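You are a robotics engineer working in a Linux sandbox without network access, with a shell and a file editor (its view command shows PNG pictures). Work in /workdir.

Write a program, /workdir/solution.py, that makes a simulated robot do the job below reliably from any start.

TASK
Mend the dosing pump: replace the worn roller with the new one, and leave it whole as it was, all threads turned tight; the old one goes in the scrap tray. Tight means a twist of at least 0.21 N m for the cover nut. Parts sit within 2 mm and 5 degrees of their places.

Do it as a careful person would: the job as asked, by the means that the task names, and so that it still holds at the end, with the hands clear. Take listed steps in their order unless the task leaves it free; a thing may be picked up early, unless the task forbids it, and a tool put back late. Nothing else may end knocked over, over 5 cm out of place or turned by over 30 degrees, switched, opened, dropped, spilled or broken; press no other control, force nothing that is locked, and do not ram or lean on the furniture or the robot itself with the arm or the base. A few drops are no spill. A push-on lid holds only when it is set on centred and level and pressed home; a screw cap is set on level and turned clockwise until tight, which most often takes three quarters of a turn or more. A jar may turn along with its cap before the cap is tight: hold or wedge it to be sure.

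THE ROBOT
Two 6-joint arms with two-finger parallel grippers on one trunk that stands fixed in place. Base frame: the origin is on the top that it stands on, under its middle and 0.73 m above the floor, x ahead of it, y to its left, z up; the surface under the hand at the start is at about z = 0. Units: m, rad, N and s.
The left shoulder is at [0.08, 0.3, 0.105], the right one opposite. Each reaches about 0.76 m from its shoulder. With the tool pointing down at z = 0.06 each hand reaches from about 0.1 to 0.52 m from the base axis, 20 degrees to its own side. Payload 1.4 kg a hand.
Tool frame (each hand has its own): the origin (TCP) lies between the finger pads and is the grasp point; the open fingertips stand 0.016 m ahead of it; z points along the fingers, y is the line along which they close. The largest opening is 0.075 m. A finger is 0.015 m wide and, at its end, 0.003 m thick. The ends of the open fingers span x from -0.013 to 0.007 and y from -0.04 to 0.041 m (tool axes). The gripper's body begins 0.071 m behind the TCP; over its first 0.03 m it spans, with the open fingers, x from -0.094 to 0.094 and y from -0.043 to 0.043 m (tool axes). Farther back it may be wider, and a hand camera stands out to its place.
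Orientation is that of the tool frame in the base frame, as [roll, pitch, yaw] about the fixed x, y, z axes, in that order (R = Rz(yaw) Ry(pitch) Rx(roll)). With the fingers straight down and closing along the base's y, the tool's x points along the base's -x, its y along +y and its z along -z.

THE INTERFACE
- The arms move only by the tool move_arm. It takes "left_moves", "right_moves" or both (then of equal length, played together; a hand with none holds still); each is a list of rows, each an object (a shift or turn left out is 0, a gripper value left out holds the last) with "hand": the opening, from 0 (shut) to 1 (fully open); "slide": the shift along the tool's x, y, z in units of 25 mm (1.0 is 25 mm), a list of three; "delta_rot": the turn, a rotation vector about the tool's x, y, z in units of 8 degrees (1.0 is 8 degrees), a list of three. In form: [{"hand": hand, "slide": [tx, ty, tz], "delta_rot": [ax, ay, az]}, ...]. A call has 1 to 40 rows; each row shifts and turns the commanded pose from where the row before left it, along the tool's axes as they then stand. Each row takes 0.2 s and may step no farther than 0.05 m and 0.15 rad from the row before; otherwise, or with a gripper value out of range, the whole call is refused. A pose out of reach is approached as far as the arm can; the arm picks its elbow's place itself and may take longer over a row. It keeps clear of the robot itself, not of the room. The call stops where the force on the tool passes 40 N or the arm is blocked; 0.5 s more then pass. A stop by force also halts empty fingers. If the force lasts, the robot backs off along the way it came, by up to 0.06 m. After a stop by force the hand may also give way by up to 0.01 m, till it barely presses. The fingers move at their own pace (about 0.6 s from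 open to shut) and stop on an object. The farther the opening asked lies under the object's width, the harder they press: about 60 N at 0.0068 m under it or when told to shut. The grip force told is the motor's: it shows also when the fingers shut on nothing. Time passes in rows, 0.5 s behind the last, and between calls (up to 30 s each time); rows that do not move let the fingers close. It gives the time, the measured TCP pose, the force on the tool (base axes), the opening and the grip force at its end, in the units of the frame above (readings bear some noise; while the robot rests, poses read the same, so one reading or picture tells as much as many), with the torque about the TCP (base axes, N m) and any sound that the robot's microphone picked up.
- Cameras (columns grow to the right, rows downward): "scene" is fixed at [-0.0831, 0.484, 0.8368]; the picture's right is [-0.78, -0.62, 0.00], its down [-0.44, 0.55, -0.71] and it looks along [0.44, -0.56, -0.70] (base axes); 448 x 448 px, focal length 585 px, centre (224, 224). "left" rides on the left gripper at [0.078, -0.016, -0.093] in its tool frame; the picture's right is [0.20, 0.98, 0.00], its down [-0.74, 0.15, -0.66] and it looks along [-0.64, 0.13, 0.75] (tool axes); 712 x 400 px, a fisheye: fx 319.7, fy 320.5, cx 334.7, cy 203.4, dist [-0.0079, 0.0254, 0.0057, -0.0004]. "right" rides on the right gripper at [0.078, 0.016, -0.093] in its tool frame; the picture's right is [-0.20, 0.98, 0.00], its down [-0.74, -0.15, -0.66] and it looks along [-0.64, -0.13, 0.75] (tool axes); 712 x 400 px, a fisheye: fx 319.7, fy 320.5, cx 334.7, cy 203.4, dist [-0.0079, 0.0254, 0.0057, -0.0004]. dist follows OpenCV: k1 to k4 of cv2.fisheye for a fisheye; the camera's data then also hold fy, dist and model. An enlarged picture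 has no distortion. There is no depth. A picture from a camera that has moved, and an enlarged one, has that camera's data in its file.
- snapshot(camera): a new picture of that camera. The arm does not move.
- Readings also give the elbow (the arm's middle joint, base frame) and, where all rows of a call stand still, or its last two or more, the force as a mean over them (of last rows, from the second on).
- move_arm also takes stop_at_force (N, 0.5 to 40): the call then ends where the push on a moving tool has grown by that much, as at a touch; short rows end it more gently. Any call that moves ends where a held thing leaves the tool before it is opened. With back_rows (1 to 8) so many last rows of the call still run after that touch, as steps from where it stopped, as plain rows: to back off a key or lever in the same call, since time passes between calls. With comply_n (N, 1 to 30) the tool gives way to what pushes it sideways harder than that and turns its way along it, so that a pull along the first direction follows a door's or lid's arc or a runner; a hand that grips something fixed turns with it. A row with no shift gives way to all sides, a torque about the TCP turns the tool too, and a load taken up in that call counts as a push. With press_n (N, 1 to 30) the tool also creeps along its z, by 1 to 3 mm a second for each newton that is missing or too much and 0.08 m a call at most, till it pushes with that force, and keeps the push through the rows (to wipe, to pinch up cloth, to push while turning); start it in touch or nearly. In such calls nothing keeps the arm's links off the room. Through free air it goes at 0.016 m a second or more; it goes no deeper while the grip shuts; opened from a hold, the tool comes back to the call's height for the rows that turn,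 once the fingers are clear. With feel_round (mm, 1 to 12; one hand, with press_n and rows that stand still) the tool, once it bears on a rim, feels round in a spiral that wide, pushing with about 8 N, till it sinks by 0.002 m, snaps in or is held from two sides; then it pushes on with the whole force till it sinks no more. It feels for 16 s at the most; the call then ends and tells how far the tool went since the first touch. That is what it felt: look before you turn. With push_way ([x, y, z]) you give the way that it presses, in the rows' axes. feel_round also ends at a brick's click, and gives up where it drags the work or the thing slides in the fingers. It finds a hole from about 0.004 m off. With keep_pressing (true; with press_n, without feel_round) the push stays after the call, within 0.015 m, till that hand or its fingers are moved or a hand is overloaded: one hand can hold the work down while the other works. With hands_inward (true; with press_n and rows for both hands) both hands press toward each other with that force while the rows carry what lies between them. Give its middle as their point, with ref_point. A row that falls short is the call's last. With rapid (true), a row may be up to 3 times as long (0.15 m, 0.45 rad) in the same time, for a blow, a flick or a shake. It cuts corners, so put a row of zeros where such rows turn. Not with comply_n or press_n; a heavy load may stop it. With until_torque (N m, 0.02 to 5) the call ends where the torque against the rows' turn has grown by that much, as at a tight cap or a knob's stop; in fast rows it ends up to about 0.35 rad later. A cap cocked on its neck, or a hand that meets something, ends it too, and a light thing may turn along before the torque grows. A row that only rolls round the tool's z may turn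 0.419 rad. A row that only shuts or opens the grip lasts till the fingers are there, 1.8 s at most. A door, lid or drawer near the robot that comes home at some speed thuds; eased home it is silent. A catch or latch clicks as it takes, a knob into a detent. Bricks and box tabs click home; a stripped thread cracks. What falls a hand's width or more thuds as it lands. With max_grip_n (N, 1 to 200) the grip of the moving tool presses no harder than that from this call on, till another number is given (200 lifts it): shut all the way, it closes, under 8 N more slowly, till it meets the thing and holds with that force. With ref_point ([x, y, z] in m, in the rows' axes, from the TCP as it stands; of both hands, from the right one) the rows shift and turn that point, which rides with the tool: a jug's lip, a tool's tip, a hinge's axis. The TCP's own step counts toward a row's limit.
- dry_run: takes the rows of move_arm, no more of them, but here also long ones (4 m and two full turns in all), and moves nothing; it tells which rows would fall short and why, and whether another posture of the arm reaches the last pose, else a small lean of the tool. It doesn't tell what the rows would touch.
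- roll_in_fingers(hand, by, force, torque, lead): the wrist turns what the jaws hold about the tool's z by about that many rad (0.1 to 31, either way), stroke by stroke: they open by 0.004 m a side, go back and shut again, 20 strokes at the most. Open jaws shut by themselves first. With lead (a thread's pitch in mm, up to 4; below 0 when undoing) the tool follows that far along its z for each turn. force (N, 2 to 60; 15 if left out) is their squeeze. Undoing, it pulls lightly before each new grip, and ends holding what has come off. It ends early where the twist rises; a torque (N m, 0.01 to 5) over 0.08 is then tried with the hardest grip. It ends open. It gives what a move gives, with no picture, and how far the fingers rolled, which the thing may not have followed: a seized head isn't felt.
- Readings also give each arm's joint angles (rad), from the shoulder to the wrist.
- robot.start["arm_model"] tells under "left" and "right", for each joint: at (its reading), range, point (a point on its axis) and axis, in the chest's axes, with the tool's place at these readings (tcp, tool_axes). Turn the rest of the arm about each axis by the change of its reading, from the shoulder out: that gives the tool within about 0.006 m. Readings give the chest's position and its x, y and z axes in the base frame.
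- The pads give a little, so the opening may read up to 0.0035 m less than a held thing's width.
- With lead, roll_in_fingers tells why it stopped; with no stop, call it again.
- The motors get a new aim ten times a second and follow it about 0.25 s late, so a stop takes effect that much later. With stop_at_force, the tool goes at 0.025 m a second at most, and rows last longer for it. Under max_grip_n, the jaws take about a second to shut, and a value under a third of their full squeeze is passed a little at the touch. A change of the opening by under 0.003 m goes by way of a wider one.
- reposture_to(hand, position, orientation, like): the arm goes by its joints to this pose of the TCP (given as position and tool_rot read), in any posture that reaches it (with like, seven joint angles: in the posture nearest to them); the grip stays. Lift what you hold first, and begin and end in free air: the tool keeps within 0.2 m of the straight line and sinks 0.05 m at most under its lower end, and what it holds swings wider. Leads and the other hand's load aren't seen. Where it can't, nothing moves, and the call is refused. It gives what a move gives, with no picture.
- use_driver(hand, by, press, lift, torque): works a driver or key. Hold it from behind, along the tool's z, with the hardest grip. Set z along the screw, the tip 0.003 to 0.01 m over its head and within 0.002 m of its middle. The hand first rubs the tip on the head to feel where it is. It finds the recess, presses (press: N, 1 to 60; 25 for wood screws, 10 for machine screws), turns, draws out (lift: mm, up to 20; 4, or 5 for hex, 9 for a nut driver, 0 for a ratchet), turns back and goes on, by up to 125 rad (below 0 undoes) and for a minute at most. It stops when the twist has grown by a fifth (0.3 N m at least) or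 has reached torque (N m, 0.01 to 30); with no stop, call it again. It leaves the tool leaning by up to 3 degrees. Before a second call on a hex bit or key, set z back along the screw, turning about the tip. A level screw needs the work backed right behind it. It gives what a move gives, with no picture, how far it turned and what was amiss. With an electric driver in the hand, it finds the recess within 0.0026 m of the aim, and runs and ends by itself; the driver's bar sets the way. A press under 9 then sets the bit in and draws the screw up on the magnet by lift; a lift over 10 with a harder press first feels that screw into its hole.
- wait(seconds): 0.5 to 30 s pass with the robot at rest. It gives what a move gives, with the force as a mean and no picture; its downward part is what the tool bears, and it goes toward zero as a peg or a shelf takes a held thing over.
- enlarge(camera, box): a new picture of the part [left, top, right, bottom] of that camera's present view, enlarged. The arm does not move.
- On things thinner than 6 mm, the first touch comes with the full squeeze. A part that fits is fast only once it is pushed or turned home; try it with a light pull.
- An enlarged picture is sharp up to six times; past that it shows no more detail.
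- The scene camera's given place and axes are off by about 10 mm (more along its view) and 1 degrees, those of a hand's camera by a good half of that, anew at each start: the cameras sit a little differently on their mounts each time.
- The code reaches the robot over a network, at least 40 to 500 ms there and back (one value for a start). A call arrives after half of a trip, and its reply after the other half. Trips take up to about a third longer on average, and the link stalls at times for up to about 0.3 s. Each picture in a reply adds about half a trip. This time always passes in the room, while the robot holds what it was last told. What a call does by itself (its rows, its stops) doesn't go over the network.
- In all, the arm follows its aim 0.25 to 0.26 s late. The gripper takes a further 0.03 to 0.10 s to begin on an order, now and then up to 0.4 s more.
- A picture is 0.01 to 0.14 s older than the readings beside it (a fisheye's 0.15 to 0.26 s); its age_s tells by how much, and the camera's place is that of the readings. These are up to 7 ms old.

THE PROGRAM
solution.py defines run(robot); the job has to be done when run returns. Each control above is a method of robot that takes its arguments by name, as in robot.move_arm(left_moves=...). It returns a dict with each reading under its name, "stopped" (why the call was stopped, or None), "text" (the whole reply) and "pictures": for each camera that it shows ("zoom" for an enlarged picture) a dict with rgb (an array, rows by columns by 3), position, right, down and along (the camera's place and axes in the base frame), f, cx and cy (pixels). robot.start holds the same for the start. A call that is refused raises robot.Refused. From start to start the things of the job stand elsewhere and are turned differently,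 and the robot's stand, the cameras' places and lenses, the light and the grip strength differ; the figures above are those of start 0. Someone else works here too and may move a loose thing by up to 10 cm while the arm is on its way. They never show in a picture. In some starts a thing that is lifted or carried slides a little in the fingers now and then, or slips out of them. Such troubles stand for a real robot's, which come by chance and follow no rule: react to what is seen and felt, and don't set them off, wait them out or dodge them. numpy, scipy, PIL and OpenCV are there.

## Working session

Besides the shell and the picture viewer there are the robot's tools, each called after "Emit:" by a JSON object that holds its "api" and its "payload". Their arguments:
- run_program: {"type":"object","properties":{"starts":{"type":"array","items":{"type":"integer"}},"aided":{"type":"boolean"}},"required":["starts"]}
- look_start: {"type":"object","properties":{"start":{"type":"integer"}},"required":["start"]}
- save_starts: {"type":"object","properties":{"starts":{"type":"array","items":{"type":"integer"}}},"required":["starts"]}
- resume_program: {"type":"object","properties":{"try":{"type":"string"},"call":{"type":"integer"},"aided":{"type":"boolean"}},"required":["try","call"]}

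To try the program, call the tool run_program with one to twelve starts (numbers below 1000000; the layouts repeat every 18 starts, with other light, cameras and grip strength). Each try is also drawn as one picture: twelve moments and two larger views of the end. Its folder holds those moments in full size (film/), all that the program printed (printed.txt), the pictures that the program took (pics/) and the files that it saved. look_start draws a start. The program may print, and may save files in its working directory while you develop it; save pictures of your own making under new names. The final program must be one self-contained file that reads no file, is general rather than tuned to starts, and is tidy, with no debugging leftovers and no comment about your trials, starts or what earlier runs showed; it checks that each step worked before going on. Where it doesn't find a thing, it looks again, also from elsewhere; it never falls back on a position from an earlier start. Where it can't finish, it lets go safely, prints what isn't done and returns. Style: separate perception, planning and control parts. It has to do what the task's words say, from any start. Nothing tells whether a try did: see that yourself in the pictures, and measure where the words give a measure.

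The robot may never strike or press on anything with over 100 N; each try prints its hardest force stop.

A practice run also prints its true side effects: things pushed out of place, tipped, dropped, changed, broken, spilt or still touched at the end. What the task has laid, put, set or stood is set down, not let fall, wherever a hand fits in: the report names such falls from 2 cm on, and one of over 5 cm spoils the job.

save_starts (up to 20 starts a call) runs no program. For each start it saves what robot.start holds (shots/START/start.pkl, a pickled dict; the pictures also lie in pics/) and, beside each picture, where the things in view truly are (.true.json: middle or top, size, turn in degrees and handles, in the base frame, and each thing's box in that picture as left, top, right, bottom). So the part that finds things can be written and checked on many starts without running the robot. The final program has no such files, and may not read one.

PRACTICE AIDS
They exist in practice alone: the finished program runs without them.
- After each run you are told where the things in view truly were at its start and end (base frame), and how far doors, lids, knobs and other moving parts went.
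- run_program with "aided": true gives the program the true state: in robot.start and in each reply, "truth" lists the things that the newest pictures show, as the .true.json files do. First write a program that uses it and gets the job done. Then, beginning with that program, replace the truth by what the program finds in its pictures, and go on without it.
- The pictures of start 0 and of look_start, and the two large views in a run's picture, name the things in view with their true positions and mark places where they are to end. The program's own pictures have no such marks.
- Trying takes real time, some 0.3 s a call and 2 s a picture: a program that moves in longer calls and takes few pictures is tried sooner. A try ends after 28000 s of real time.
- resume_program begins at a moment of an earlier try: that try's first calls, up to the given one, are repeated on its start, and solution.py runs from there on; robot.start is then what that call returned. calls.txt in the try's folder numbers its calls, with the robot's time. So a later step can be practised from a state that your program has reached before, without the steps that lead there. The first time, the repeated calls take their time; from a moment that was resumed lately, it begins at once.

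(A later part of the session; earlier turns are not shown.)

```bash
cd /workdir; cut -c1-200 runs/019_start12/log.txt | awk '$1>=195 && $1<=215' | grep -v "> "; echo ...; cut -c1-190 runs/019_start12/log.txt | awk '$1>=484 && $1<=497 || $1>=555' | grep -v "> \|see_pump.*True\|see_again"
```

```text
 199  see_pump new roller True score 0.80 n 388 moved [-0.6  0.1 -0.3] [-0.1  0.   0.1]
 199  see_seated new roller 0.5 score 0.86 n 69 moved [-0.4 -0.2  0.5] [-0.1 -0.2  0. ]
 199 STEP 7 23
 202  see_again rotor disc False score 0.09 n 18 moved [-9.9 -8.6 -1.2] [-0.1  0.2 -0.5] unknown true [  65. -190.    9.] tilt 0
 202  ! the rotor disc is not where it was
 202 PRINT Setback: the rotor disc is not where it was.
 206  see_pump True score 0.78 n 340 moved [-0.6 -1.8 -1.8] [-0.2  0.2 -0.1]
 206  find_on_post rotor disc False no fit unknown true [  65. -190.    9.] tilt 0
 206  find rotor disc score 0.91 n 183 moved [-3.7  0.9  0.2] [-0.1 -0.1 -5.7] at [  65.1 -190.7    9.1] yaw 15.6 tilt 0.0 | err [ 0.1 -0.7  0.1] true yaw -134.0 tilt 0
 209  see_again rotor disc True score 0.86 n 166 moved [-2.4 -0.9 -1.5] [-0.2  0.3  0.1] at [  62.7 -191.6    7.6] yaw 15.7 tilt 0.0 | err [-2.3 -1.6 -1.4] true yaw -134.0 tilt 0
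 209  settle miss [-0.8 -0.8  1.5] [-0.2  0.2 -0.1] head 14.5
 211  see_again rotor disc True score 0.85 n 150 moved [-0.   0.3 -0.2] [-0.2  0.2  0. ] at [  62.7 -191.3    7.4] yaw 15.7 tilt 0.0 | err [-2.3 -1.3 -1.6] true yaw -134.0 tilt 0
 213  settle miss [-0.5 -0.1 -0.2] [-0.   0.1 -0. ] head 14.5
 214 shut rotor disc F [-2.3, -0.4, -0.2] T [-0.04  0.06  0.02] gap 18.0 pitch 15.1
...
 484  swing bias 0.0 miss [-0.5 -0.5 -1.7] head -52.3 0.5 F [0.7, 1.0, 0.5] T [ 0.18 -0.17  0.04] gap 25.0
 485  steady_torque [ 0.01 -0.02  0.09]
 486  swing bias 0.0 miss [-0.2 -0.1 -1.5] head -59.3 0.6 F [6.0, 4.5, 2.8] T [-0.13 -0.15  0.07] gap 25.0
 487  steady_torque [-0.19  0.03  0.13]
 488  swing bias 0.0 miss [-0.4 -0.4 -1.9] head -59.2 0.1 F [-2.0, -2.0, 0.7] T [ 0.04 -0.14  0.03] gap 25.0
 490  swing bias 0.0 miss [ 1.1 -1.6 -3.6] head 140.3 0.2 F [3.6, 3.7, 2.2] T [ 0.05 -0.04 -0.04] gap 38.0
 491  settle miss [ 1.2 -0.3  0. ] [ 0.  -0.2  0.2] head 140.1
 492  shut cover nut F [-1.9, -1.3, -0.4] T [-0.01 -0.06  0.03] gap 26.7 pitch 4.9
 493     reply: stopped in row 30 (right hand): the torque grew by the amount asked; the commanded pose is now the measured one ['stopped in row 30 (right hand): the torque grew by the amoun
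 493  swing bias -1.0 miss [-1.5  0.6 -0.7] head -59.0 0.9 F [-3.4, -3.3, 0.2] T [-0.02  0.03 -0.08] gap 26.7
 493  swing bias 0.0 miss [-1.5  0.6 -0.7] head -59.0 160.9 F [-3.4, -3.3, 0.2] T [-0.02  0.03 -0.08] gap 26.7
 493  ! the arm stopped: out of reach
 493 PRINT Setback: the arm stopped: out of reach.
 555  steady_torque [-0.26  0.18  0.09]
 556  swing bias 0.0 miss [ 0.3 -0.7 -1.8] head -37.8 0.0 F [-3.3, -2.6, -0.3] T [ 0.03 -0.12  0.01] gap 24.9
 558  swing bias 0.0 miss [ 0.5  1.2 -3. ] head 140.5 0.4 F [3.5, 2.8, 1.3] T [ 0.04 -0.07 -0.03] gap 38.0
 560  settle miss [ 0.5  0.9 -0. ] [ 0.2 -0.1  0.2] head 140.1
 561  shut cover nut F [-2.3, -0.8, -0.6] T [ 0.04 -0.17  0.02] gap 25.2 pitch 5.1
 562  swing bias -1.0 miss [ 0.1 -1.4 -0.4] head -59.5 0.4 F [0.4, 0.8, 0.9] T [-0.05 -0.06  0.02] gap 25.0
 563  swing bias 0.0 miss [-0.5 -1.1 -0.5] head -59.6 -0.0 F [-3.6, -2.5, -0.1] T [ 0.14 -0.19  0.  ] gap 25.0
 565  swing bias 0.0 miss [-1.7 -1.  -2.7] head 140.4 0.3 F [2.4, 3.6, 0.0] T [ 0.04  0.01 -0.07] gap 38.0
 566  settle miss [-0.6 -0.1 -0. ] [-0.  -0.   0.2] head 140.1
 567  shut cover nut F [0.2, 0.6, -0.7] T [-0.11 -0.04 -0.02] gap 26.7 pitch 5.0
 568     reply: stopped in row 27 (right hand): the torque grew by the amount asked; the commanded pose is now the measured one ['stopped in row 27 (right hand): the torque grew by the amoun
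 568  swing bias -1.0 miss [-0.  -0.5 -0.9] head -41.2 18.8 F [-1.6, 0.2, 0.0] T [-0.18  0.19 -0.03] gap 26.7
 568  swing bias 0.0 miss [-0.  -0.5 -0.9] head -41.2 178.8 F [-1.6, 0.2, 0.0] T [-0.18  0.19 -0.03] gap 26.7
 568  ! the arm stopped: out of reach
 568 PRINT Setback: the arm stopped: out of reach.
 574   see_seated cover nut 1.4 score 0.72 n 87 moved [-0.4 -0.4  0. ] [ 0.1 -0.1 -0. ]
 574   settle miss [1.6 0.5 0.1] [ 0.  -0.3  0.7] head 43.8
 576   see_seated cover nut 1.5 score 0.71 n 88 moved [-0.4 -0.5  0.1] [ 0.2 -0.2 -0. ]
 579   settle miss [0.4 0.5 0. ] [ 0.1 -0.2 -0.1] head 43.8
 580  swing bias 0.0 miss [ 0.4 -0.6  0.1] head 140.5 0.4 F [4.0, 2.7, 1.1] T [-0.01 -0.05 -0.04] gap 37.7
 580  settle miss [ 0.4 -0.6  0.1] [ 0.2 -0.2  0.4] head 140.1
 581  shut cover nut F [4.0, 3.6, -0.6] T [-0.16  0.11 -0.08] gap 26.7 pitch 5.1
 582  swing bias -1.0 miss [-0.5 -0.2 -0.8] head -59.3 0.6 F [2.4, 4.4, 1.7] T [-0.14 -0.01  0.08] gap 26.7
 583  swing bias 0.0 miss [-0.5  0.  -0.4] head -59.3 -0.0 F [-1.7, 1.2, -4.2] T [ 0.05 -0.06  0.01] gap 26.7
 585  swing bias 0.0 miss [ 1.4 -2.1 -0.4] head 140.0 -0.1 F [3.4, 3.5, 1.0] T [ 0.01 -0.01 -0.02] gap 37.7
 586  settle miss [ 1.  -0.8  1. ] [ 0.1 -0.2 -0.1] head 140.1
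 587  shut cover nut F [-1.1, -2.1, 0.8] T [ 0.   -0.05  0.05] gap 25.5 pitch 5.0
 588     reply: stopped in row 30 (right hand): the held thing left the tool; the commanded pose is now the measured one ['stopped in row 30 (right hand): the held thing left the tool; the c
 588  swing bias -1.0 miss [ 11.  -16.3   1.7] head -58.7 1.2 F [0.9, 0.5, 0.4] T [-0.06 -0.04 -0.02] gap 0.0
 588  swing bias 0.0 miss [ 11.  -16.3   1.7] head -58.7 161.2 F [0.9, 0.5, 0.4] T [-0.06 -0.04 -0.02] gap 0.0
 588  ! the cover nut slipped out of the fingers
 588 PRINT Setback: the cover nut slipped out of the fingers.
 592  find_on_post cover nut True score 0.80 n 97 moved [0.1 0.  0.2] [ 0.  0. -0.] at [  0.    0.  117.2] yaw -0.0 tilt 0.0 | err [0.  0.  0.2] true yaw 63.0 tilt 0
 595   see_seated cover nut 0.7 score 0.74 n 89 moved [-0.3 -0.3  0.5] [ 0.2 -0.2 -0. ]
 596   settle miss [-0.8  1.7  1.4] [0.3 0.4 0.2] head 43.8
 598   see_seated cover nut 0.7 score 0.74 n 93 moved [-0.4 -0.4 -0. ] [ 0.2 -0.2 -0. ]
 603   settle miss [ 0.6 -0.1  0.9] [ 0.  -0.2 -0.1] head 43.8
 604  swing bias 0.0 miss [ 0.4 -0.4 -1.8] head 140.0 -0.1 F [3.5, 3.4, 0.6] T [ 0.02 -0.1  -0.03] gap 38.0
 604  settle miss [ 0.4 -0.4 -1.8] [-0.   0.1 -0.1] head 140.1
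 605  shut cover nut F [2.2, 0.9, -0.7] T [-0.09  0.08 -0.08] gap 26.2 pitch 5.0
 606     reply: stopped in row 12 (right hand): the held thing left the tool; the commanded pose is now the measured one ['stopped in row 12 (right hand): the held thing left the tool; the c
 606  swing bias -1.0 miss [ 7.  21.2  1.5] head 74.0 133.9 F [4.8, 4.0, 3.4] T [ 0.05  0.05 -0.07] gap 0.0
 607  swing bias 0.0 miss [ 6.7 16.5  1. ] head 69.9 1.3 F [1.1, 5.7, 3.5] T [-0.16  0.02  0.09] gap 0.0
 607  ! the cover nut slipped out of the fingers
 607 PRINT Setback: the cover nut slipped out of the fingers.
 611  find_on_post cover nut True score 0.79 n 97 moved [0.1 0.  0.1] [-0. -0. -0.] at [  0.    0.  117.1] yaw -0.0 tilt 0.0 | err [0.  0.  0.1] true yaw 62.0 tilt 0
 614   see_seated cover nut 0.8 score 0.73 n 88 moved [-0.5 -0.5  0.7] [ 0.2 -0.2 -0. ]
 614   settle miss [-0.3 -0.3 -0.3] [ 0.4 -0.5  0.3] head 43.8
 616   see_seated cover nut 0.7 score 0.70 n 88 moved [-0.5 -0.3 -0.1] [ 0.2 -0.2  0. ]
 618   settle miss [ 0.2  0.9 -0.2] [-0.1 -0.1 -0. ] head 43.8
 619  swing bias 0.0 miss [-0.6 -1.  -3.5] head 140.3 0.1 F [3.2, 3.3, 1.9] T [-0.05 -0.05 -0.03] gap 37.8
 620  settle miss [0.6 0.2 0.4] [-0.1 -0.   0.1] head 140.2
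 621  shut cover nut F [-2.3, -1.4, 0.5] T [ 0.16 -0.24  0.  ] gap 26.2 pitch 4.9
 622     reply: stopped in row 16 (right hand): the held thing left the tool; the commanded pose is now the measured one ['stopped in row 16 (right hand): the held thing left the tool; the c
 622  swing bias -1.0 miss [12.7 18.3  3. ] head 50.0 109.8 F [0.8, 0.0, -0.6] T [ 0.07 -0.02 -0.04] gap 0.0
 623  swing bias 0.0 miss [11.4 13.   2.3] head 40.5 0.4 F [4.0, 5.1, 5.6] T [-0.05  0.12  0.06] gap 0.0
 623  ! the cover nut slipped out of the fingers
 623 PRINT Setback: the cover nut slipped out of the fingers.
 627  find_on_post cover nut True score 0.82 n 99 moved [0.2 0.1 0.1] [-0.  0. -0.] at [  0.    0.  117.1] yaw -0.0 tilt 0.0 | err [0.  0.  0.1] true yaw 62.0 tilt 0
 630   see_seated cover nut 1.0 score 0.70 n 85 moved [-0.5 -0.5  0.8] [ 0.2 -0.2 -0. ]
 630   settle miss [-0.3 -0.7 -0.8] [ 0.  -0.4  0.2] head 43.8
 632   see_seated cover nut 0.7 score 0.70 n 87 moved [-0.4 -0.5 -0.2] [ 0.2 -0.2 -0. ]
 637   settle miss [-0.2 -0.2  0. ] [-0.1  0.  -0.1] head 43.8
 638  swing bias 0.0 miss [-0.7 -0.8 -2.5] head 140.5 0.4 F [2.8, 3.1, 0.9] T [ 0.01 -0.04 -0.03] gap 38.0
 639  settle miss [-0.4 -0.2  1.3] [-0.  0. -0.] head 140.1
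 640  shut cover nut F [-0.7, -2.5, 0.1] T [ 0.08 -0.03 -0.02] gap 26.3 pitch 5.1
 641     reply: stopped in row 13 (right hand): the held thing left the tool; the commanded pose is now the measured one ['stopped in row 13 (right hand): the held thing left the tool; the c
 641  swing bias -1.0 miss [ 9.  21.1  3.5] head 71.8 131.6 F [1.6, 2.4, 1.7] T [ 0.08 -0.03 -0.04] gap 0.0
 642  swing bias 0.0 miss [ 7.3 15.8  2.7] head 70.0 1.3 F [2.6, 6.0, 4.3] T [-0.07  0.09  0.04] gap 0.0
 642  ! the cover nut slipped out of the fingers
 642 PRINT Setback: the cover nut slipped out of the fingers.
 643 STEP 10 44
 645 PRINT Not done: put back and tighten the cover nut.
```

```bash
cd /workdir; cut -c1-190 runs/019_start2/log.txt | awk '$1>=388' | grep -v "> \|see_pump.*True\|see_again"; echo;  cut -c1-190 runs/019_start10/log.txt | awk '$1>=410' | grep -v "> \|see_pump.*True\|see_again"
```

```text
 389  swing bias 0.0 miss [ 0.3 -0.8 -0.8] head 142.5 -0.4 F [1.7, 2.7, 1.7] T [-0.05  0.04 -0.03] gap 38.4
 389  settle miss [ 0.3 -0.8 -0.8] [ 0.1  0.3 -0.4] head 143.0
 390  shut cover nut F [1.7, 0.7, 0.1] T [0.03 0.09 0.  ] gap 26.5 pitch 0.3
 391  swing bias -1.0 miss [-1.5  0.7 -1.3] head -56.8 0.2 F [4.2, 3.8, 3.2] T [-0.2   0.27  0.04] gap 26.3
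 392  swing bias 0.0 miss [-1.4  1.  -1.1] head -56.6 0.2 F [-2.7, 2.4, -4.7] T [-0.21  0.06 -0.01] gap 26.3
 394  swing bias 0.0 miss [-0.3 -0.5 -1.5] head 142.8 -0.1 F [2.6, 2.2, 2.9] T [-0.02  0.01 -0.03] gap 38.4
 394  settle miss [-0.3 -0.5 -1.5] [ 0.1  0.1 -0.1] head 143.0
 395  shut cover nut F [1.7, 0.4, -0.2] T [ 0.28 -0.13 -0.05] gap 25.6 pitch 0.3
 396  swing bias -1.0 miss [-0.6 -0.2 -1.6] head -54.8 2.2 F [3.7, 3.6, 3.0] T [-0.17  0.07  0.28] gap 25.1
 397  swing bias 0.0 miss [-0.6 -0.3 -1.2] head -54.8 -0.0 F [1.0, 4.1, -0.6] T [-0.07  0.06 -0.08] gap 25.1
 399  swing bias 0.0 miss [ 1.3 -0.5  0.8] head 142.5 -0.5 F [2.0, 2.9, 1.9] T [-0.03 -0.03  0.  ] gap 37.9
 399  settle miss [ 1.3 -0.5  0.8] [ 0.2 -0.1 -0.5] head 143.0
 400  shut cover nut F [2.1, 1.1, 1.1] T [-0.03  0.   -0.09] gap 26.7 pitch 0.2
 401     reply: stopped in row 23 (right hand): the held thing left the tool; the commanded pose is now the measured one ['stopped in row 23 (right hand): the held thing left the tool; the c
 401  swing bias -1.0 miss [19.8  2.6 -0.3] head 6.6 63.7 F [-2.4, -1.3, -2.5] T [ 0.   -0.09 -0.01] gap 0.0
 402  swing bias 0.0 miss [16.7  0.9 -0. ] head 0.1 -0.0 F [5.3, 1.2, 2.0] T [0.01 0.04 0.1 ] gap 0.0
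 402  ! the cover nut slipped out of the fingers
 402 PRINT Setback: the cover nut slipped out of the fingers.
 406  find_on_post cover nut True score 0.82 n 101 moved [-0.4  0.2  0.1] [-0.  -0.1  0. ] at [  0.    0.  117.1] yaw 0.0 tilt 0.0 | err [0.  0.  0.1] true yaw 125.0 tilt 0
 409   see_seated cover nut 1.5 score 0.78 n 93 moved [-0.3 -0.7  1.4] [ 0.1 -0.1 -0. ]
 410   settle miss [-0.4 -0.8  1.8] [ 0.1  0.2 -0.2] head 48.7
 412   see_seated cover nut 0.9 score 0.82 n 99 moved [-0.3 -0.4 -0.7] [ 0.1 -0.  -0. ]
 414   settle miss [-0.8 -0.2 -0.9] [-0.1  0.2  0. ] head 48.7
 415  swing bias 0.0 miss [1.  0.9 1.5] head 142.9 -0.1 F [3.5, 2.0, 1.3] T [-0.04  0.   -0.04] gap 37.9
 416  settle miss [-0.1  0.5  0.8] [0.2 0.1 0.1] head 143.0
 417  shut cover nut F [3.2, 0.5, 1.7] T [-0.1   0.25 -0.04] gap 25.9 pitch 0.2
 418     reply: stopped in row 3 (right hand): the torque grew by the amount asked; the commanded pose is now the measured one ['stopped in row 3 (right hand): the torque grew by the amount 
 418  swing bias -1.0 miss [0.3 0.6 1.2] head 143.1 -159.8 F [1.4, 2.6, 2.6] T [-0.04 -0.1   0.01] gap 25.8
 419  swing bias 0.0 miss [0.3 0.7 1.1] head 141.7 5.9 F [-1.8, -4.3, -0.4] T [-0.15  0.2   0.98] gap 25.9
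 420  steady_torque [-0.4   0.48  0.76]
 424 see_seated cover nut 0.7 score 0.79 n 95 moved [ 0.5 -0.4  0.7] [ 0.1  0.3 -0. ]
 424 PRINT The cover nut is down and held a twist of 0.76 N m.
 424 STEP 10 35
 426 PRINT The pump is mended.

 410  steady_torque [ 0.03 -0.01  0.21]
 411  swing bias 0.0 miss [ 0.5 -0.2  0.1] head 122.7 4.3 F [-2.3, -4.5, 0.1] T [0.11 0.02 0.44] gap 26.5
 412  steady_torque [-0.26  0.16  0.3 ]
 413  swing bias 0.0 miss [ 0.4 -0.2  0.3] head 116.0 4.7 F [-3.0, -2.1, 0.3] T [-0.45  0.42  0.4 ] gap 26.2
 414  steady_torque [-0.38  0.3   0.38]
 415  swing bias 0.0 miss [ 0.1  0.9 -0. ] head 107.5 3.4 F [-2.2, -2.2, -0.4] T [-0.05 -0.04  0.25] gap 25.2
 416  steady_torque [-0.24  0.18  0.21]
 417  swing bias 0.0 miss [-0.2  1.4  0.2] head 101.9 4.9 F [-3.2, -1.8, -0.4] T [-0.21  0.1   0.43] gap 24.8
 418  steady_torque [-0.2   0.09  0.43]
 419  swing bias 0.0 miss [-0.1  1.3  0.1] head 95.9 6.0 F [-2.9, -2.4, 0.0] T [-0.34  0.29  0.58] gap 24.8
 420  steady_torque [ 0.08 -0.22  0.58]
 424 see_seated cover nut 1.4 score 0.83 n 100 moved [-0.1 -0.7  1.4] [ 0.3 -0.1 -0. ]
 424 PRINT The cover nut is down and held a twist of 0.58 N m.
 424 STEP 10 34
 426 PRINT The pump is mended.
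```

```bash
cd /workdir/dev; wc -l src/*
```

```text
   83 src/10_geom.py
   45 src/20_chain.py
  154 src/30_shapes.py
  195 src/35_models.py
  182 src/40_vision.py
  108 src/45_calib.py
  253 src/50_detect.py
  222 src/60_plan.py
  135 src/70_arm.py
  264 src/80_skills.py
  138 src/90_job.py
 1779 total
```

```bash
cd /workdir/dev; cat src/80_skills*
```

```text
class Hand:
    """The skills of the working hand. Each looks before it touches, and checks what came of it."""

    TWIST = 0.45  # N m as read, of which up to 0.15 is the wrist's friction

    def __init__(self, arm, bench):
        self.arm, self.bench, self.eyes, self.planner = arm, bench, Eyes(arm, bench), Planner(arm, bench)

    # ----- moving

    def check(self):
        arm, load = self.arm, self.bench.load
        if load and arm.gap < load.kind.width - 0.006:
            self.let_go().forget()
            raise Setback(f"the {load.kind.name} slipped out of the fingers")
        if arm.stopped:
            raise Setback(f"the arm stopped: {arm.stopped}")

    def travel(self, path):
        self.arm.move(path)
        self.check()

    def glide(self, *poses, free=True):
        self.arm.follow(poses, 0.006, free)
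        self.check()

    def settle(self, pose, point=PAD, within=0.001):
        miss = self.arm.settle(pose, point, within)
        self.check()
        if miss > 0.004:
            self.arm.trim[:] = 0
            raise Setback("something holds the hand off its place")

    @property
    def load_pose(self):
        return self.arm.tool @ self.bench.hold

    def let_go(self):
        """Notes that the load is no longer in the hand."""
        load, self.bench.load = self.bench.load, None
        load.pose = levelled(self.load_pose)
        return load

    def rise(self):
        """Goes straight up, clear of the things; a part that is still on its post stays there."""
        arm, load = self.arm, self.bench.load
        if load and load.seated:
            arm.follow([arm.tool], free=False)
            self.bench.load = None
            arm.set_opening(load.kind.gaps[1])
        over_pump = self.bench.pump is not None and apart(arm.tool, self.bench.pump) < 0.06
        stops = self.planner.climb(arm.tool, SHAFT_TOP + 0.01 if over_pump else 0.07, self.planner.cloud(arm.gap))
        if stops:
            arm.move(self.planner.between([arm.q, *stops]), free=False)

    # ----- looking round

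    def views(self, place, height, width):
        """Pictures from one overlook after another, the surroundings of a place first."""
        points = TABLE[::8, ::8].reshape(-1, 3)
        interest = np.exp(-(np.linalg.norm((points - place)[:, :2], axis=1) / width) ** 2) + 1e-3
        points = points + height * Z
        if not self.bench.load:
            self.arm.opening = Arm.FULL_OPENING
        for _ in range(8):
            self.travel(self.planner.overlook(points, interest))
            view = self.eyes.look()
            yield view
            interest[view.shows(points, self.bench.bodies())] *= 0.1

    def take_in(self, view):
        """Learns all that a wide view tells of the pump, the table and the things that are missing."""
        self.eyes.see_pump(view)
        for thing in self.bench.things:
            if thing.pose is None and thing is not self.bench.load and (thing.seat is not None or thing is not self.bench.worn):
                if thing.last_place is None or not self.eyes.find_on_post(view, thing):
                    self.eyes.find(view, thing)
        self.eyes.see_ground(view)

    def search(self, thing):
        if thing.pose is not None:
            return
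        place = self.bench.pump[:3, 3] if thing.last_place is None else thing.last_place
        for view in self.views(place, thing.kind.patch[0], 0.2 if thing.last_place is None else 0.1):
            self.take_in(view)
            if thing.pose is not None:
                return
        thing.missed_at.clear()
        raise Setback(f"the {thing.kind.name} was not found")

    # ----- taking

    def reach_for(self, thing, pitches):
        """Brings the open fingers round a thing, measuring it afresh from above and from between them."""
        self.search(thing)
        pose, path = self.planner.grasp(thing, pitches)
        self.arm.opening = thing.kind.gaps[1]
        self.travel(path)
        hover = self.arm.tool[2, 3] - pose[2, 3]
        for height in (hover, 0.0):
            before = thing.pose
            if not self.eyes.see_again(thing) or apart(before, thing.pose) > 0.015:
                raise Setback(f"the {thing.kind.name} is not where it was")
            pose = thing.pose @ inv(before) @ pose
            self.settle(raised(pose, height), within=0.0025 if height else 0.001)
            if height:
                self.glide(pose)

    def shut(self, thing):
        arm, kind = self.arm, thing.kind
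        arm.set_opening(0.0)
        if not -0.005 < arm.gap - kind.width < 0.002:
            arm.set_opening(max(arm.gap, kind.gaps[1]))
            thing.forget()
            raise Setback(f"the fingers missed the {kind.name}")
        self.bench.load, self.bench.hold = thing, inv(arm.tool) @ thing.pose
        self.bench.hold[1, 3] = 0.0

    def lift(self):
        """Draws the load straight up, clear of its post or the table."""
        load = self.bench.load
        height = load.kind.post + POST_CLEARANCE if load.seated else load.pose[2, 3] + 0.025
        load.seated = False
        self.glide(raised(self.arm.tool, height - self.load_pose[2, 3]), free=False)
        self.measure_load()

    def measure_load(self, near_pump=False):
        kind = self.bench.load.kind
        middle = apply(self.load_pose, Z * kind.height / 2)
        view = self.eyes.look(middle - 0.015 * Z * near_pump, kind.radius + (0.045 if near_pump else 0.025))
        if near_pump:
            self.eyes.see_pump(view)
        return self.eyes.see_load(view)

    def pick_up(self, thing):
        if self.bench.load is not thing:
            self.reach_for(thing, thing.kind.pitches)
            self.shut(thing)
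            self.lift()

    # ----- putting

    def press(self, pose, depth):
        """Aims the load `depth` below a pose; tells how far above that pose it has come to rest."""
        self.glide(raised(pose, -depth) @ inv(self.bench.hold), free=False)
        return self.load_pose[2, 3] - pose[2, 3]

    def release(self, top):
        """Eases off, opens, and lifts the fingertips over this height."""
        arm = self.arm
        arm.follow([arm.tool], free=False)
        load = self.let_go()
        arm.set_opening(load.kind.gaps[1])
        self.glide(raised(arm.tool, top + 0.008 - load.pose[2, 3] - load.kind.grip))

    def go_over(self, places, hover):
        """Carries the load to above one of the places; gives the pose that it is to have there."""
        pose, path = self.planner.placing(places, hover)
        self.travel(path)
        return levelled(pose @ self.bench.hold)

    def set_down(self, place):
        """Lowers the load till it stands, lets go, and looks at it."""
        load = self.bench.load
        self.measure_load()
        self.glide(raised(place, 0.008) @ inv(self.bench.hold))
        for depth in (0.004, 0.008, 0.012):
            if self.press(place, depth) > 0.0025 - depth:
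                break
        self.release(place[2, 3] + load.kind.height + 0.015)
        load.pose = frame(np.r_[load.pose[:2, 3], place[2, 3]], load.pose[:3, :3])
        return self.eyes.see_again(load)

    def line_up(self, pose, within):
        """Looks at the load and the pump together, and works the load onto a pose."""
        self.measure_load(near_pump=True)
        self.settle(pose @ inv(self.bench.hold), self.bench.hold[:3, 3], within)

    def thread_on(self):
        """Lowers the load over its post, ledge by ledge; gives the pose of its seat."""
        load, kind = self.bench.load, self.bench.load.kind
        seat = self.go_over([(0, load.seat)], kind.post + POST_CLEARANCE - kind.seat)
        self.line_up(raised(seat, self.load_pose[2, 3] - kind.seat), 0.0015)
        for ledge in kind.ledges:
            pose = raised(seat, ledge - kind.seat)
            for shift in ((0, 0), (0, 0), (1, 0), (-1, 0), (0, 1), (0, -1)):
                aim = frame(rot(Z * yaw_of(self.arm.tool)) @ (*shift, 0) * 0.0015) @ pose
                self.glide(raised(aim, 0.004) @ inv(self.bench.hold), free=ledge == kind.post)
                self.line_up(raised(aim, 0.003), 0.001)
                if self.press(aim, 0.008) < -0.004:
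                    break
            else:
                raise Setback(f"the {kind.name} does not go on")
        return seat

    def fit(self):
        """Lowers the load as far down its post as it goes by itself, lets go, and looks at it."""
        load = self.bench.load
        pose = raised(self.thread_on(), load.kind.rest)
        self.press(pose, 0.004)
        self.release(load.kind.post)
        load.pose, load.seated = pose, True
        if not self.eyes.see_seated(load):
            raise Setback(f"the {load.kind.name} is not seen on its post")

    # ----- the nut

    def swing(self, pitch, headings, bias=0.0, **options):
        """Turns the hand round the nut through the headings, aimed `bias` above its grip."""
        foot = self.bench.nut.pose[:3, 3] + bias * Z
        return self.arm.follow([grasp_pose(NUT, foot, heading, pitch) for heading in headings], **options)

    def regrip(self, pitch, headings):
        """Opens, swings back through the headings, and shuts on the nut."""
        nut = self.bench.nut
        if self.bench.load:
            self.bench.load = None
            self.swing(pitch, headings[:1], free=False)
            self.arm.set_opening(NUT.gaps[1])
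        self.swing(pitch, headings[1:])
        self.check()
        self.settle(grasp_pose(NUT, nut.pose[:3, 3], headings[-1], pitch), within=0.0015)
        self.shut(nut)

    def strokes(self, way):
        """Grips the nut for one stroke after another, and gives each stroke's pitch and headings."""
        nut = self.bench.nut
        pitch, headings = self.planner.stroke()
        headings = headings[::way]
        self.reach_for(nut, [np.degrees(pitch)])
        for _ in range(int(2.5 * THREAD_LENGTH / THREAD_LEAD * 2 * np.pi / np.ptp(headings))):
            now = np.abs(wrap(headings - yaw_of(self.arm.tool))).argmin()
            self.regrip(pitch, np.r_[yaw_of(self.arm.tool), headings[now::-1]])
            height = nut.lift + way * THREAD_LEAD * np.ptp(headings) / (2 * np.pi)
            nut.pose = raised(nut.seat, np.clip(height, 0.0, THREAD_LENGTH))
            yield pitch, headings

    def unscrew(self):
        """Undoes the nut stroke by stroke, pulling lightly, till it comes up with the hand."""
        for pitch, headings in self.strokes(1):
            self.swing(pitch, headings, 0.0025, free=False)
            self.check()
            before = self.arm.tool[2, 3]
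            self.swing(pitch, headings[-1:], 0.009, free=False)
            self.check()
            if self.arm.tool[2, 3] - before > 0.0035:
                return self.lift()
        raise Setback("the nut does not come off")

    def screw(self):
        """Turns the nut down till it stays tight under a steady twist; gives that twist."""
        arm = self.arm
        for pitch, headings in self.strokes(-1):
            if self.swing(pitch, headings, -0.001, free=False, until_torque=0.3):
                continue
            for heading in headings[wrap(headings - yaw_of(arm.tool)) < -0.05]:
                self.swing(pitch, [heading], free=False)
                self.check()
                if (twist := arm.steady_torque()[2]) > self.TWIST:
                    self.release(NUT.seat + NUT.height)
                    return twist
        raise Setback("the nut does not come tight")
```

```bash
cd /workdir/dev; cat src/90_job* src/70_arm*
```

```text
# ======================================================================================
# The job
# ======================================================================================


class Repair:
    """The steps of the repair. Each can be begun again after a setback."""

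    TRIES, SEATED = 6, 0.002

    def __init__(self, robot):
        self.arm, self.bench = Arm(robot, "right"), Bench()
        self.hand = Hand(self.arm, self.bench)
        self.eyes, self.planner = self.hand.eyes, self.hand.planner

    def find_pump(self):
        hand, arm = self.hand, self.arm
        arm.follow([frame(arm.tool[:3, 3] + (-0.13, 0, 0.02), hand_axes(0, 0.25))])
        fingers_seen = self.eyes.see_fingers()
        for view in hand.views(np.array([0.3, -0.1, 0.0]), 0.06, 0.12):
            if self.eyes.find_pump(view):
                hand.take_in(view)
                break
        else:
            raise Setback("the pump was not found")
        if not (fingers_seen or self.eyes.see_fingers()):
            raise Setback("the hand's camera does not show the fingers")

    def survey(self):
        hand, bench = self.hand, self.bench
        for pose in self.planner.pump_views():
            path = self.planner.route(pose, self.arm.opening)
            if path:
                hand.travel(path)
                hand.take_in(self.eyes.look())
        hand.search(bench.roller)
        hand.search(bench.tray)

    def park(self, thing):
        """Puts the load down on a clear part of the table."""
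        hand = self.hand
        hand.pick_up(thing)
        hand.set_down(hand.go_over(self.planner.parking_places(), 0.03))

    def take_off_nut(self):
        if self.bench.nut.seated:
            self.hand.unscrew()
        self.take_off(self.bench.nut)

    def take_off(self, thing):
        if thing.seated or self.bench.load is thing:
            self.park(thing)

    def study(self, see, what):
        """Looks into the pump from one side after another till `see` has what it needs."""
        for pose in reversed(list(self.planner.pump_views())):
            path = self.planner.route(pose, self.arm.opening)
            if path:
                self.hand.travel(path)
                view = self.eyes.look(apply(self.bench.pump, 0.07 * Z), 0.075)
                if self.eyes.see_pump(view) and see(view):
                    return
        raise Setback(f"{what} could not be made out")

    def take_off_disc(self):
        if self.bench.rotor is None:
            self.study(self.eyes.see_rotor, "the rotor's pins")
        self.take_off(self.bench.disc)

    def scrap_worn_roller(self):
        hand, bench = self.hand, self.bench
        if bench.worn.seat is None:
            self.study(self.eyes.see_rollers, "the worn roller")
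        hand.pick_up(bench.worn)
        hand.search(bench.tray)
        hand.go_over(self.planner.tray_places(), 0.07)
        before = bench.tray.pose
        if not self.eyes.find(self.eyes.look(), bench.tray):
            bench.tray.last_place = before[:3, 3]
            raise Setback("the scrap tray is not where it was")
        hand.set_down(hand.go_over(self.planner.tray_places(), 0.035))

    def put_on(self, thing):
        hand = self.hand
        hand.search(thing)
        if not thing.seated or thing.lift > thing.kind.rest + self.SEATED:
            hand.pick_up(thing)
            hand.fit()
        if thing.lift > thing.kind.rest + self.SEATED:
            raise Setback(f"the {thing.kind.name} is not down on its seat")

    def tighten_nut(self):
        nut = self.bench.nut
        self.put_on(nut)
        twist = self.hand.screw()
        nut.pose = nut.seat
        if not self.eyes.see_seated(nut) or nut.lift > self.SEATED:
            raise Setback("the nut is not seen down on the cover")
        print(f"The cover nut is down and held a twist of {twist:.2f} N m.")

    def withdraw(self):
        """Sets down what the hand still holds, and takes the hand clear of the pump."""
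        if self.bench.load:
            self.park(self.bench.load)
        self.hand.travel(self.planner.resting())

    def attempt(self, step):
        for _ in range(self.TRIES):
            try:
                step()
                return True
            except Setback as setback:
                print(f"Setback: {setback}.")
                self.hand.rise()
        return False

    def carry_out(self):
        bench = self.bench
        steps = [("find the pump", self.find_pump),
                 ("find the new roller and the scrap tray", self.survey),
                 ("take off the cover nut", self.take_off_nut),
                 ("take off the cover", lambda: self.take_off(bench.cover)),
                 ("take off the rotor disc", self.take_off_disc),
                 ("put the worn roller in the scrap tray", self.scrap_worn_roller),
                 ("put on the new roller", lambda: self.put_on(bench.roller)),
                 ("put back the rotor disc", lambda: self.put_on(bench.disc)),
                 ("put back the cover", lambda: self.put_on(bench.cover)),
                 ("put back and tighten the cover nut", self.tighten_nut)]
        while steps and self.attempt(steps[0][1]):
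            steps.pop(0)
        undone = [name for name, _ in steps] + ["take the hand clear"] * (not self.attempt(self.withdraw))
        print("Not done: " + "; ".join(undone) + "." if undone else "The pump is mended.")


def run(robot):
    Repair(robot).carry_out()


# ======================================================================================
# Control
# ======================================================================================


class Arm:
    """Moves one arm by true poses of its tool, allowing for the joints' friction, and takes its pictures."""

    FRICTION_LAG = np.array([0.004, 0.009, 0.011, 0.009, 0.006, 0.007])
    FULL_OPENING = 0.075

    def __init__(self, robot, side):
        self.robot, self.side = robot, side
        self.chain = Chain(robot.start, side)
        self.lens = robot.start["pictures"][side]
        self.q, self.opening, self.calibration = self.chain.home, self.FULL_OPENING, None
        self.read(robot.start)
        self.calibration = Calibration(self.chain, inv(self.reading) @ camera_pose(self.lens))
        self.forget_command()

    def read(self, reply):
        side, before = self.side, self.q
        self.stopped = reply.get("stopped") or ("out of reach" if "out of reach" in reply["text"] else None)
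        self.reading = frame(reply[side + "_position"], Rotation.from_euler("xyz", reply[side + "_tool_rot"]).as_matrix())
        joints = np.array(reply[side + "_joint angles"])[Chain.USED]
        solved = self.chain.solve(self.reading, joints, -0.15)
        self.q = joints if solved is None else (joints + solved) / 2
        self.gap, self.torque = reply[side + "_finger_gap"], np.array(reply[side + "_wrist_torque"])
        if self.calibration:
            self.calibration.moved(before, self.q)

    def forget_command(self):
        """After a stop, the command lies where the arm is."""
        self.command, self.aim = self.reading, self.q.copy()
        self.way, self.trim = np.zeros(6), np.zeros(6)

    @property
    def tool(self):
        return self.calibration.tool(self.q)

    def rows(self, aims, longest=(0.045, 0.14)):
        """The rows that take the command through these joint angles."""
        rows, command = [], self.command
        for aim in aims:
            step = difference(self.chain.tool(aim), command)
            pieces = int(max(np.linalg.norm(step[:3]) / longest[0], np.linalg.norm(step[3:]) / longest[1])) + 1
            for _ in range(pieces):
                axes = command[:3, :3].T
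                rows.append({"hand": self.opening / self.FULL_OPENING,
                             "slide": (axes @ step[:3] / pieces / 0.025).tolist(),
                             "delta_rot": (axes @ step[3:] / pieces / np.radians(8)).tolist()})
                command = nudged(command, step / pieces)
        return rows

    def reaches(self, path):
        """Asks the robot whether the path keeps clear of its own body."""
        if any(q is None for q in path):
            return False
        rows = self.rows(path[::-(len(path) // 30 + 1)][::-1], (1.0, 1.0))
        return "short" not in self.robot.dry_run(**{self.side + "_moves": rows})["text"]

    def send(self, aims, **options):
        """Commands these joint angles in turn; tells whether the arm got through them unstopped."""
        rows = self.rows(aims)
        self.command, self.aim = self.chain.tool(aims[-1]), aims[-1]
        for first in range(0, len(rows), 40):
            self.read(self.robot.move_arm(**{self.side + "_moves": rows[first:first + 40]}, **options))
            if self.stopped:
                self.forget_command()
                return False
        return True

    def move(self, path, free=True, **options):
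        """Goes along joint angles, leading each joint by its friction. In free air it learns what is left over."""
        aims, before = [], self.q
        for q in path:
            self.way = np.clip(self.way + (q - before) / 0.002, -1, 1)
            aims.append(np.clip(q + self.trim + self.way * self.FRICTION_LAG, self.chain.low + 0.002, self.chain.high - 0.002))
            before = q
        done = self.send(aims + aims[-1:], **options)
        if done and free:
            self.trim = np.clip(self.trim + 0.4 * (path[-1] - self.q), -0.03, 0.03)
        return done

    def follow(self, poses, stride=0.02, free=True, **options):
        """Goes along straight lines through the poses; `stride` is the way for one row."""
        path, q, last = [], self.q, self.tool
        for pose in poses:
            step = difference(pose, last)
            count = int(max(np.linalg.norm(step[:3]) / stride, np.linalg.norm(step[3:]) / 0.135)) + 1
            for k in range(1, count + 1):
                q = self.calibration.joints_for(nudged(last, step * k / count), q, 0.005)
                if q is None:
                    self.stopped = "out of reach"
                    return False
                path.append(q)
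            last = pose
        return self.move(path, free, **options)

    def settle(self, pose, point, within):
        """Works the tool onto a pose nearby, till the given point of it is there; gives what is left."""
        for tries_left in range(5, -1, -1):
            miss = np.linalg.norm((apply(pose, point) - apply(self.tool, point)) * [1, 1, 0.5])
            if miss < within or not tries_left or not self.follow([pose]):
                return miss

    def set_opening(self, opening, **options):
        self.opening = opening
        return self.send([self.aim] * 2, **options)

    def steady_torque(self):
        self.read(self.robot.wait(seconds=1.0))
        return self.torque

    def camera_at(self, tool):
        """The middle of the camera's view from a pose of the tool."""
        mount, half = self.calibration.mount, np.full(2, len(self.lens["rgb"]) / 2)
        return Camera(tool @ mount, self.lens["f"], half, 2 * half, [Body(finger_solids(self.gap), inv(mount))])

    def picture(self, point=None, radius=0.1):
        """An enlarged picture round a point, or of the middle of the camera's view."""
        camera = self.camera_at(self.tool)
        rows, columns = np.shape(self.lens["rgb"])[:2]
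        middle, half = np.array([self.lens["cx"], rows / 2]), rows / 2
        if point is not None:
            local = apply(inv(camera.pose), point)
            off_axis = np.arctan2(np.hypot(*local[:2]), local[2])
            middle = [self.lens["cx"], self.lens["cy"]] + self.lens["f"] * off_axis * unit(local[:2])
            half = np.clip(self.lens["f"] * np.arctan2(radius, np.linalg.norm(local)), 55, rows / 2)
        middle = np.clip(middle, half, np.array([columns, rows]) - half)
        box = [int(round(v)) for v in (*(middle - half), *(middle + half))]
        zoom = self.robot.enlarge(camera=self.side, box=box)["pictures"]["zoom"]
        return View(zoom, camera.pose, self.q, camera.riders)
```

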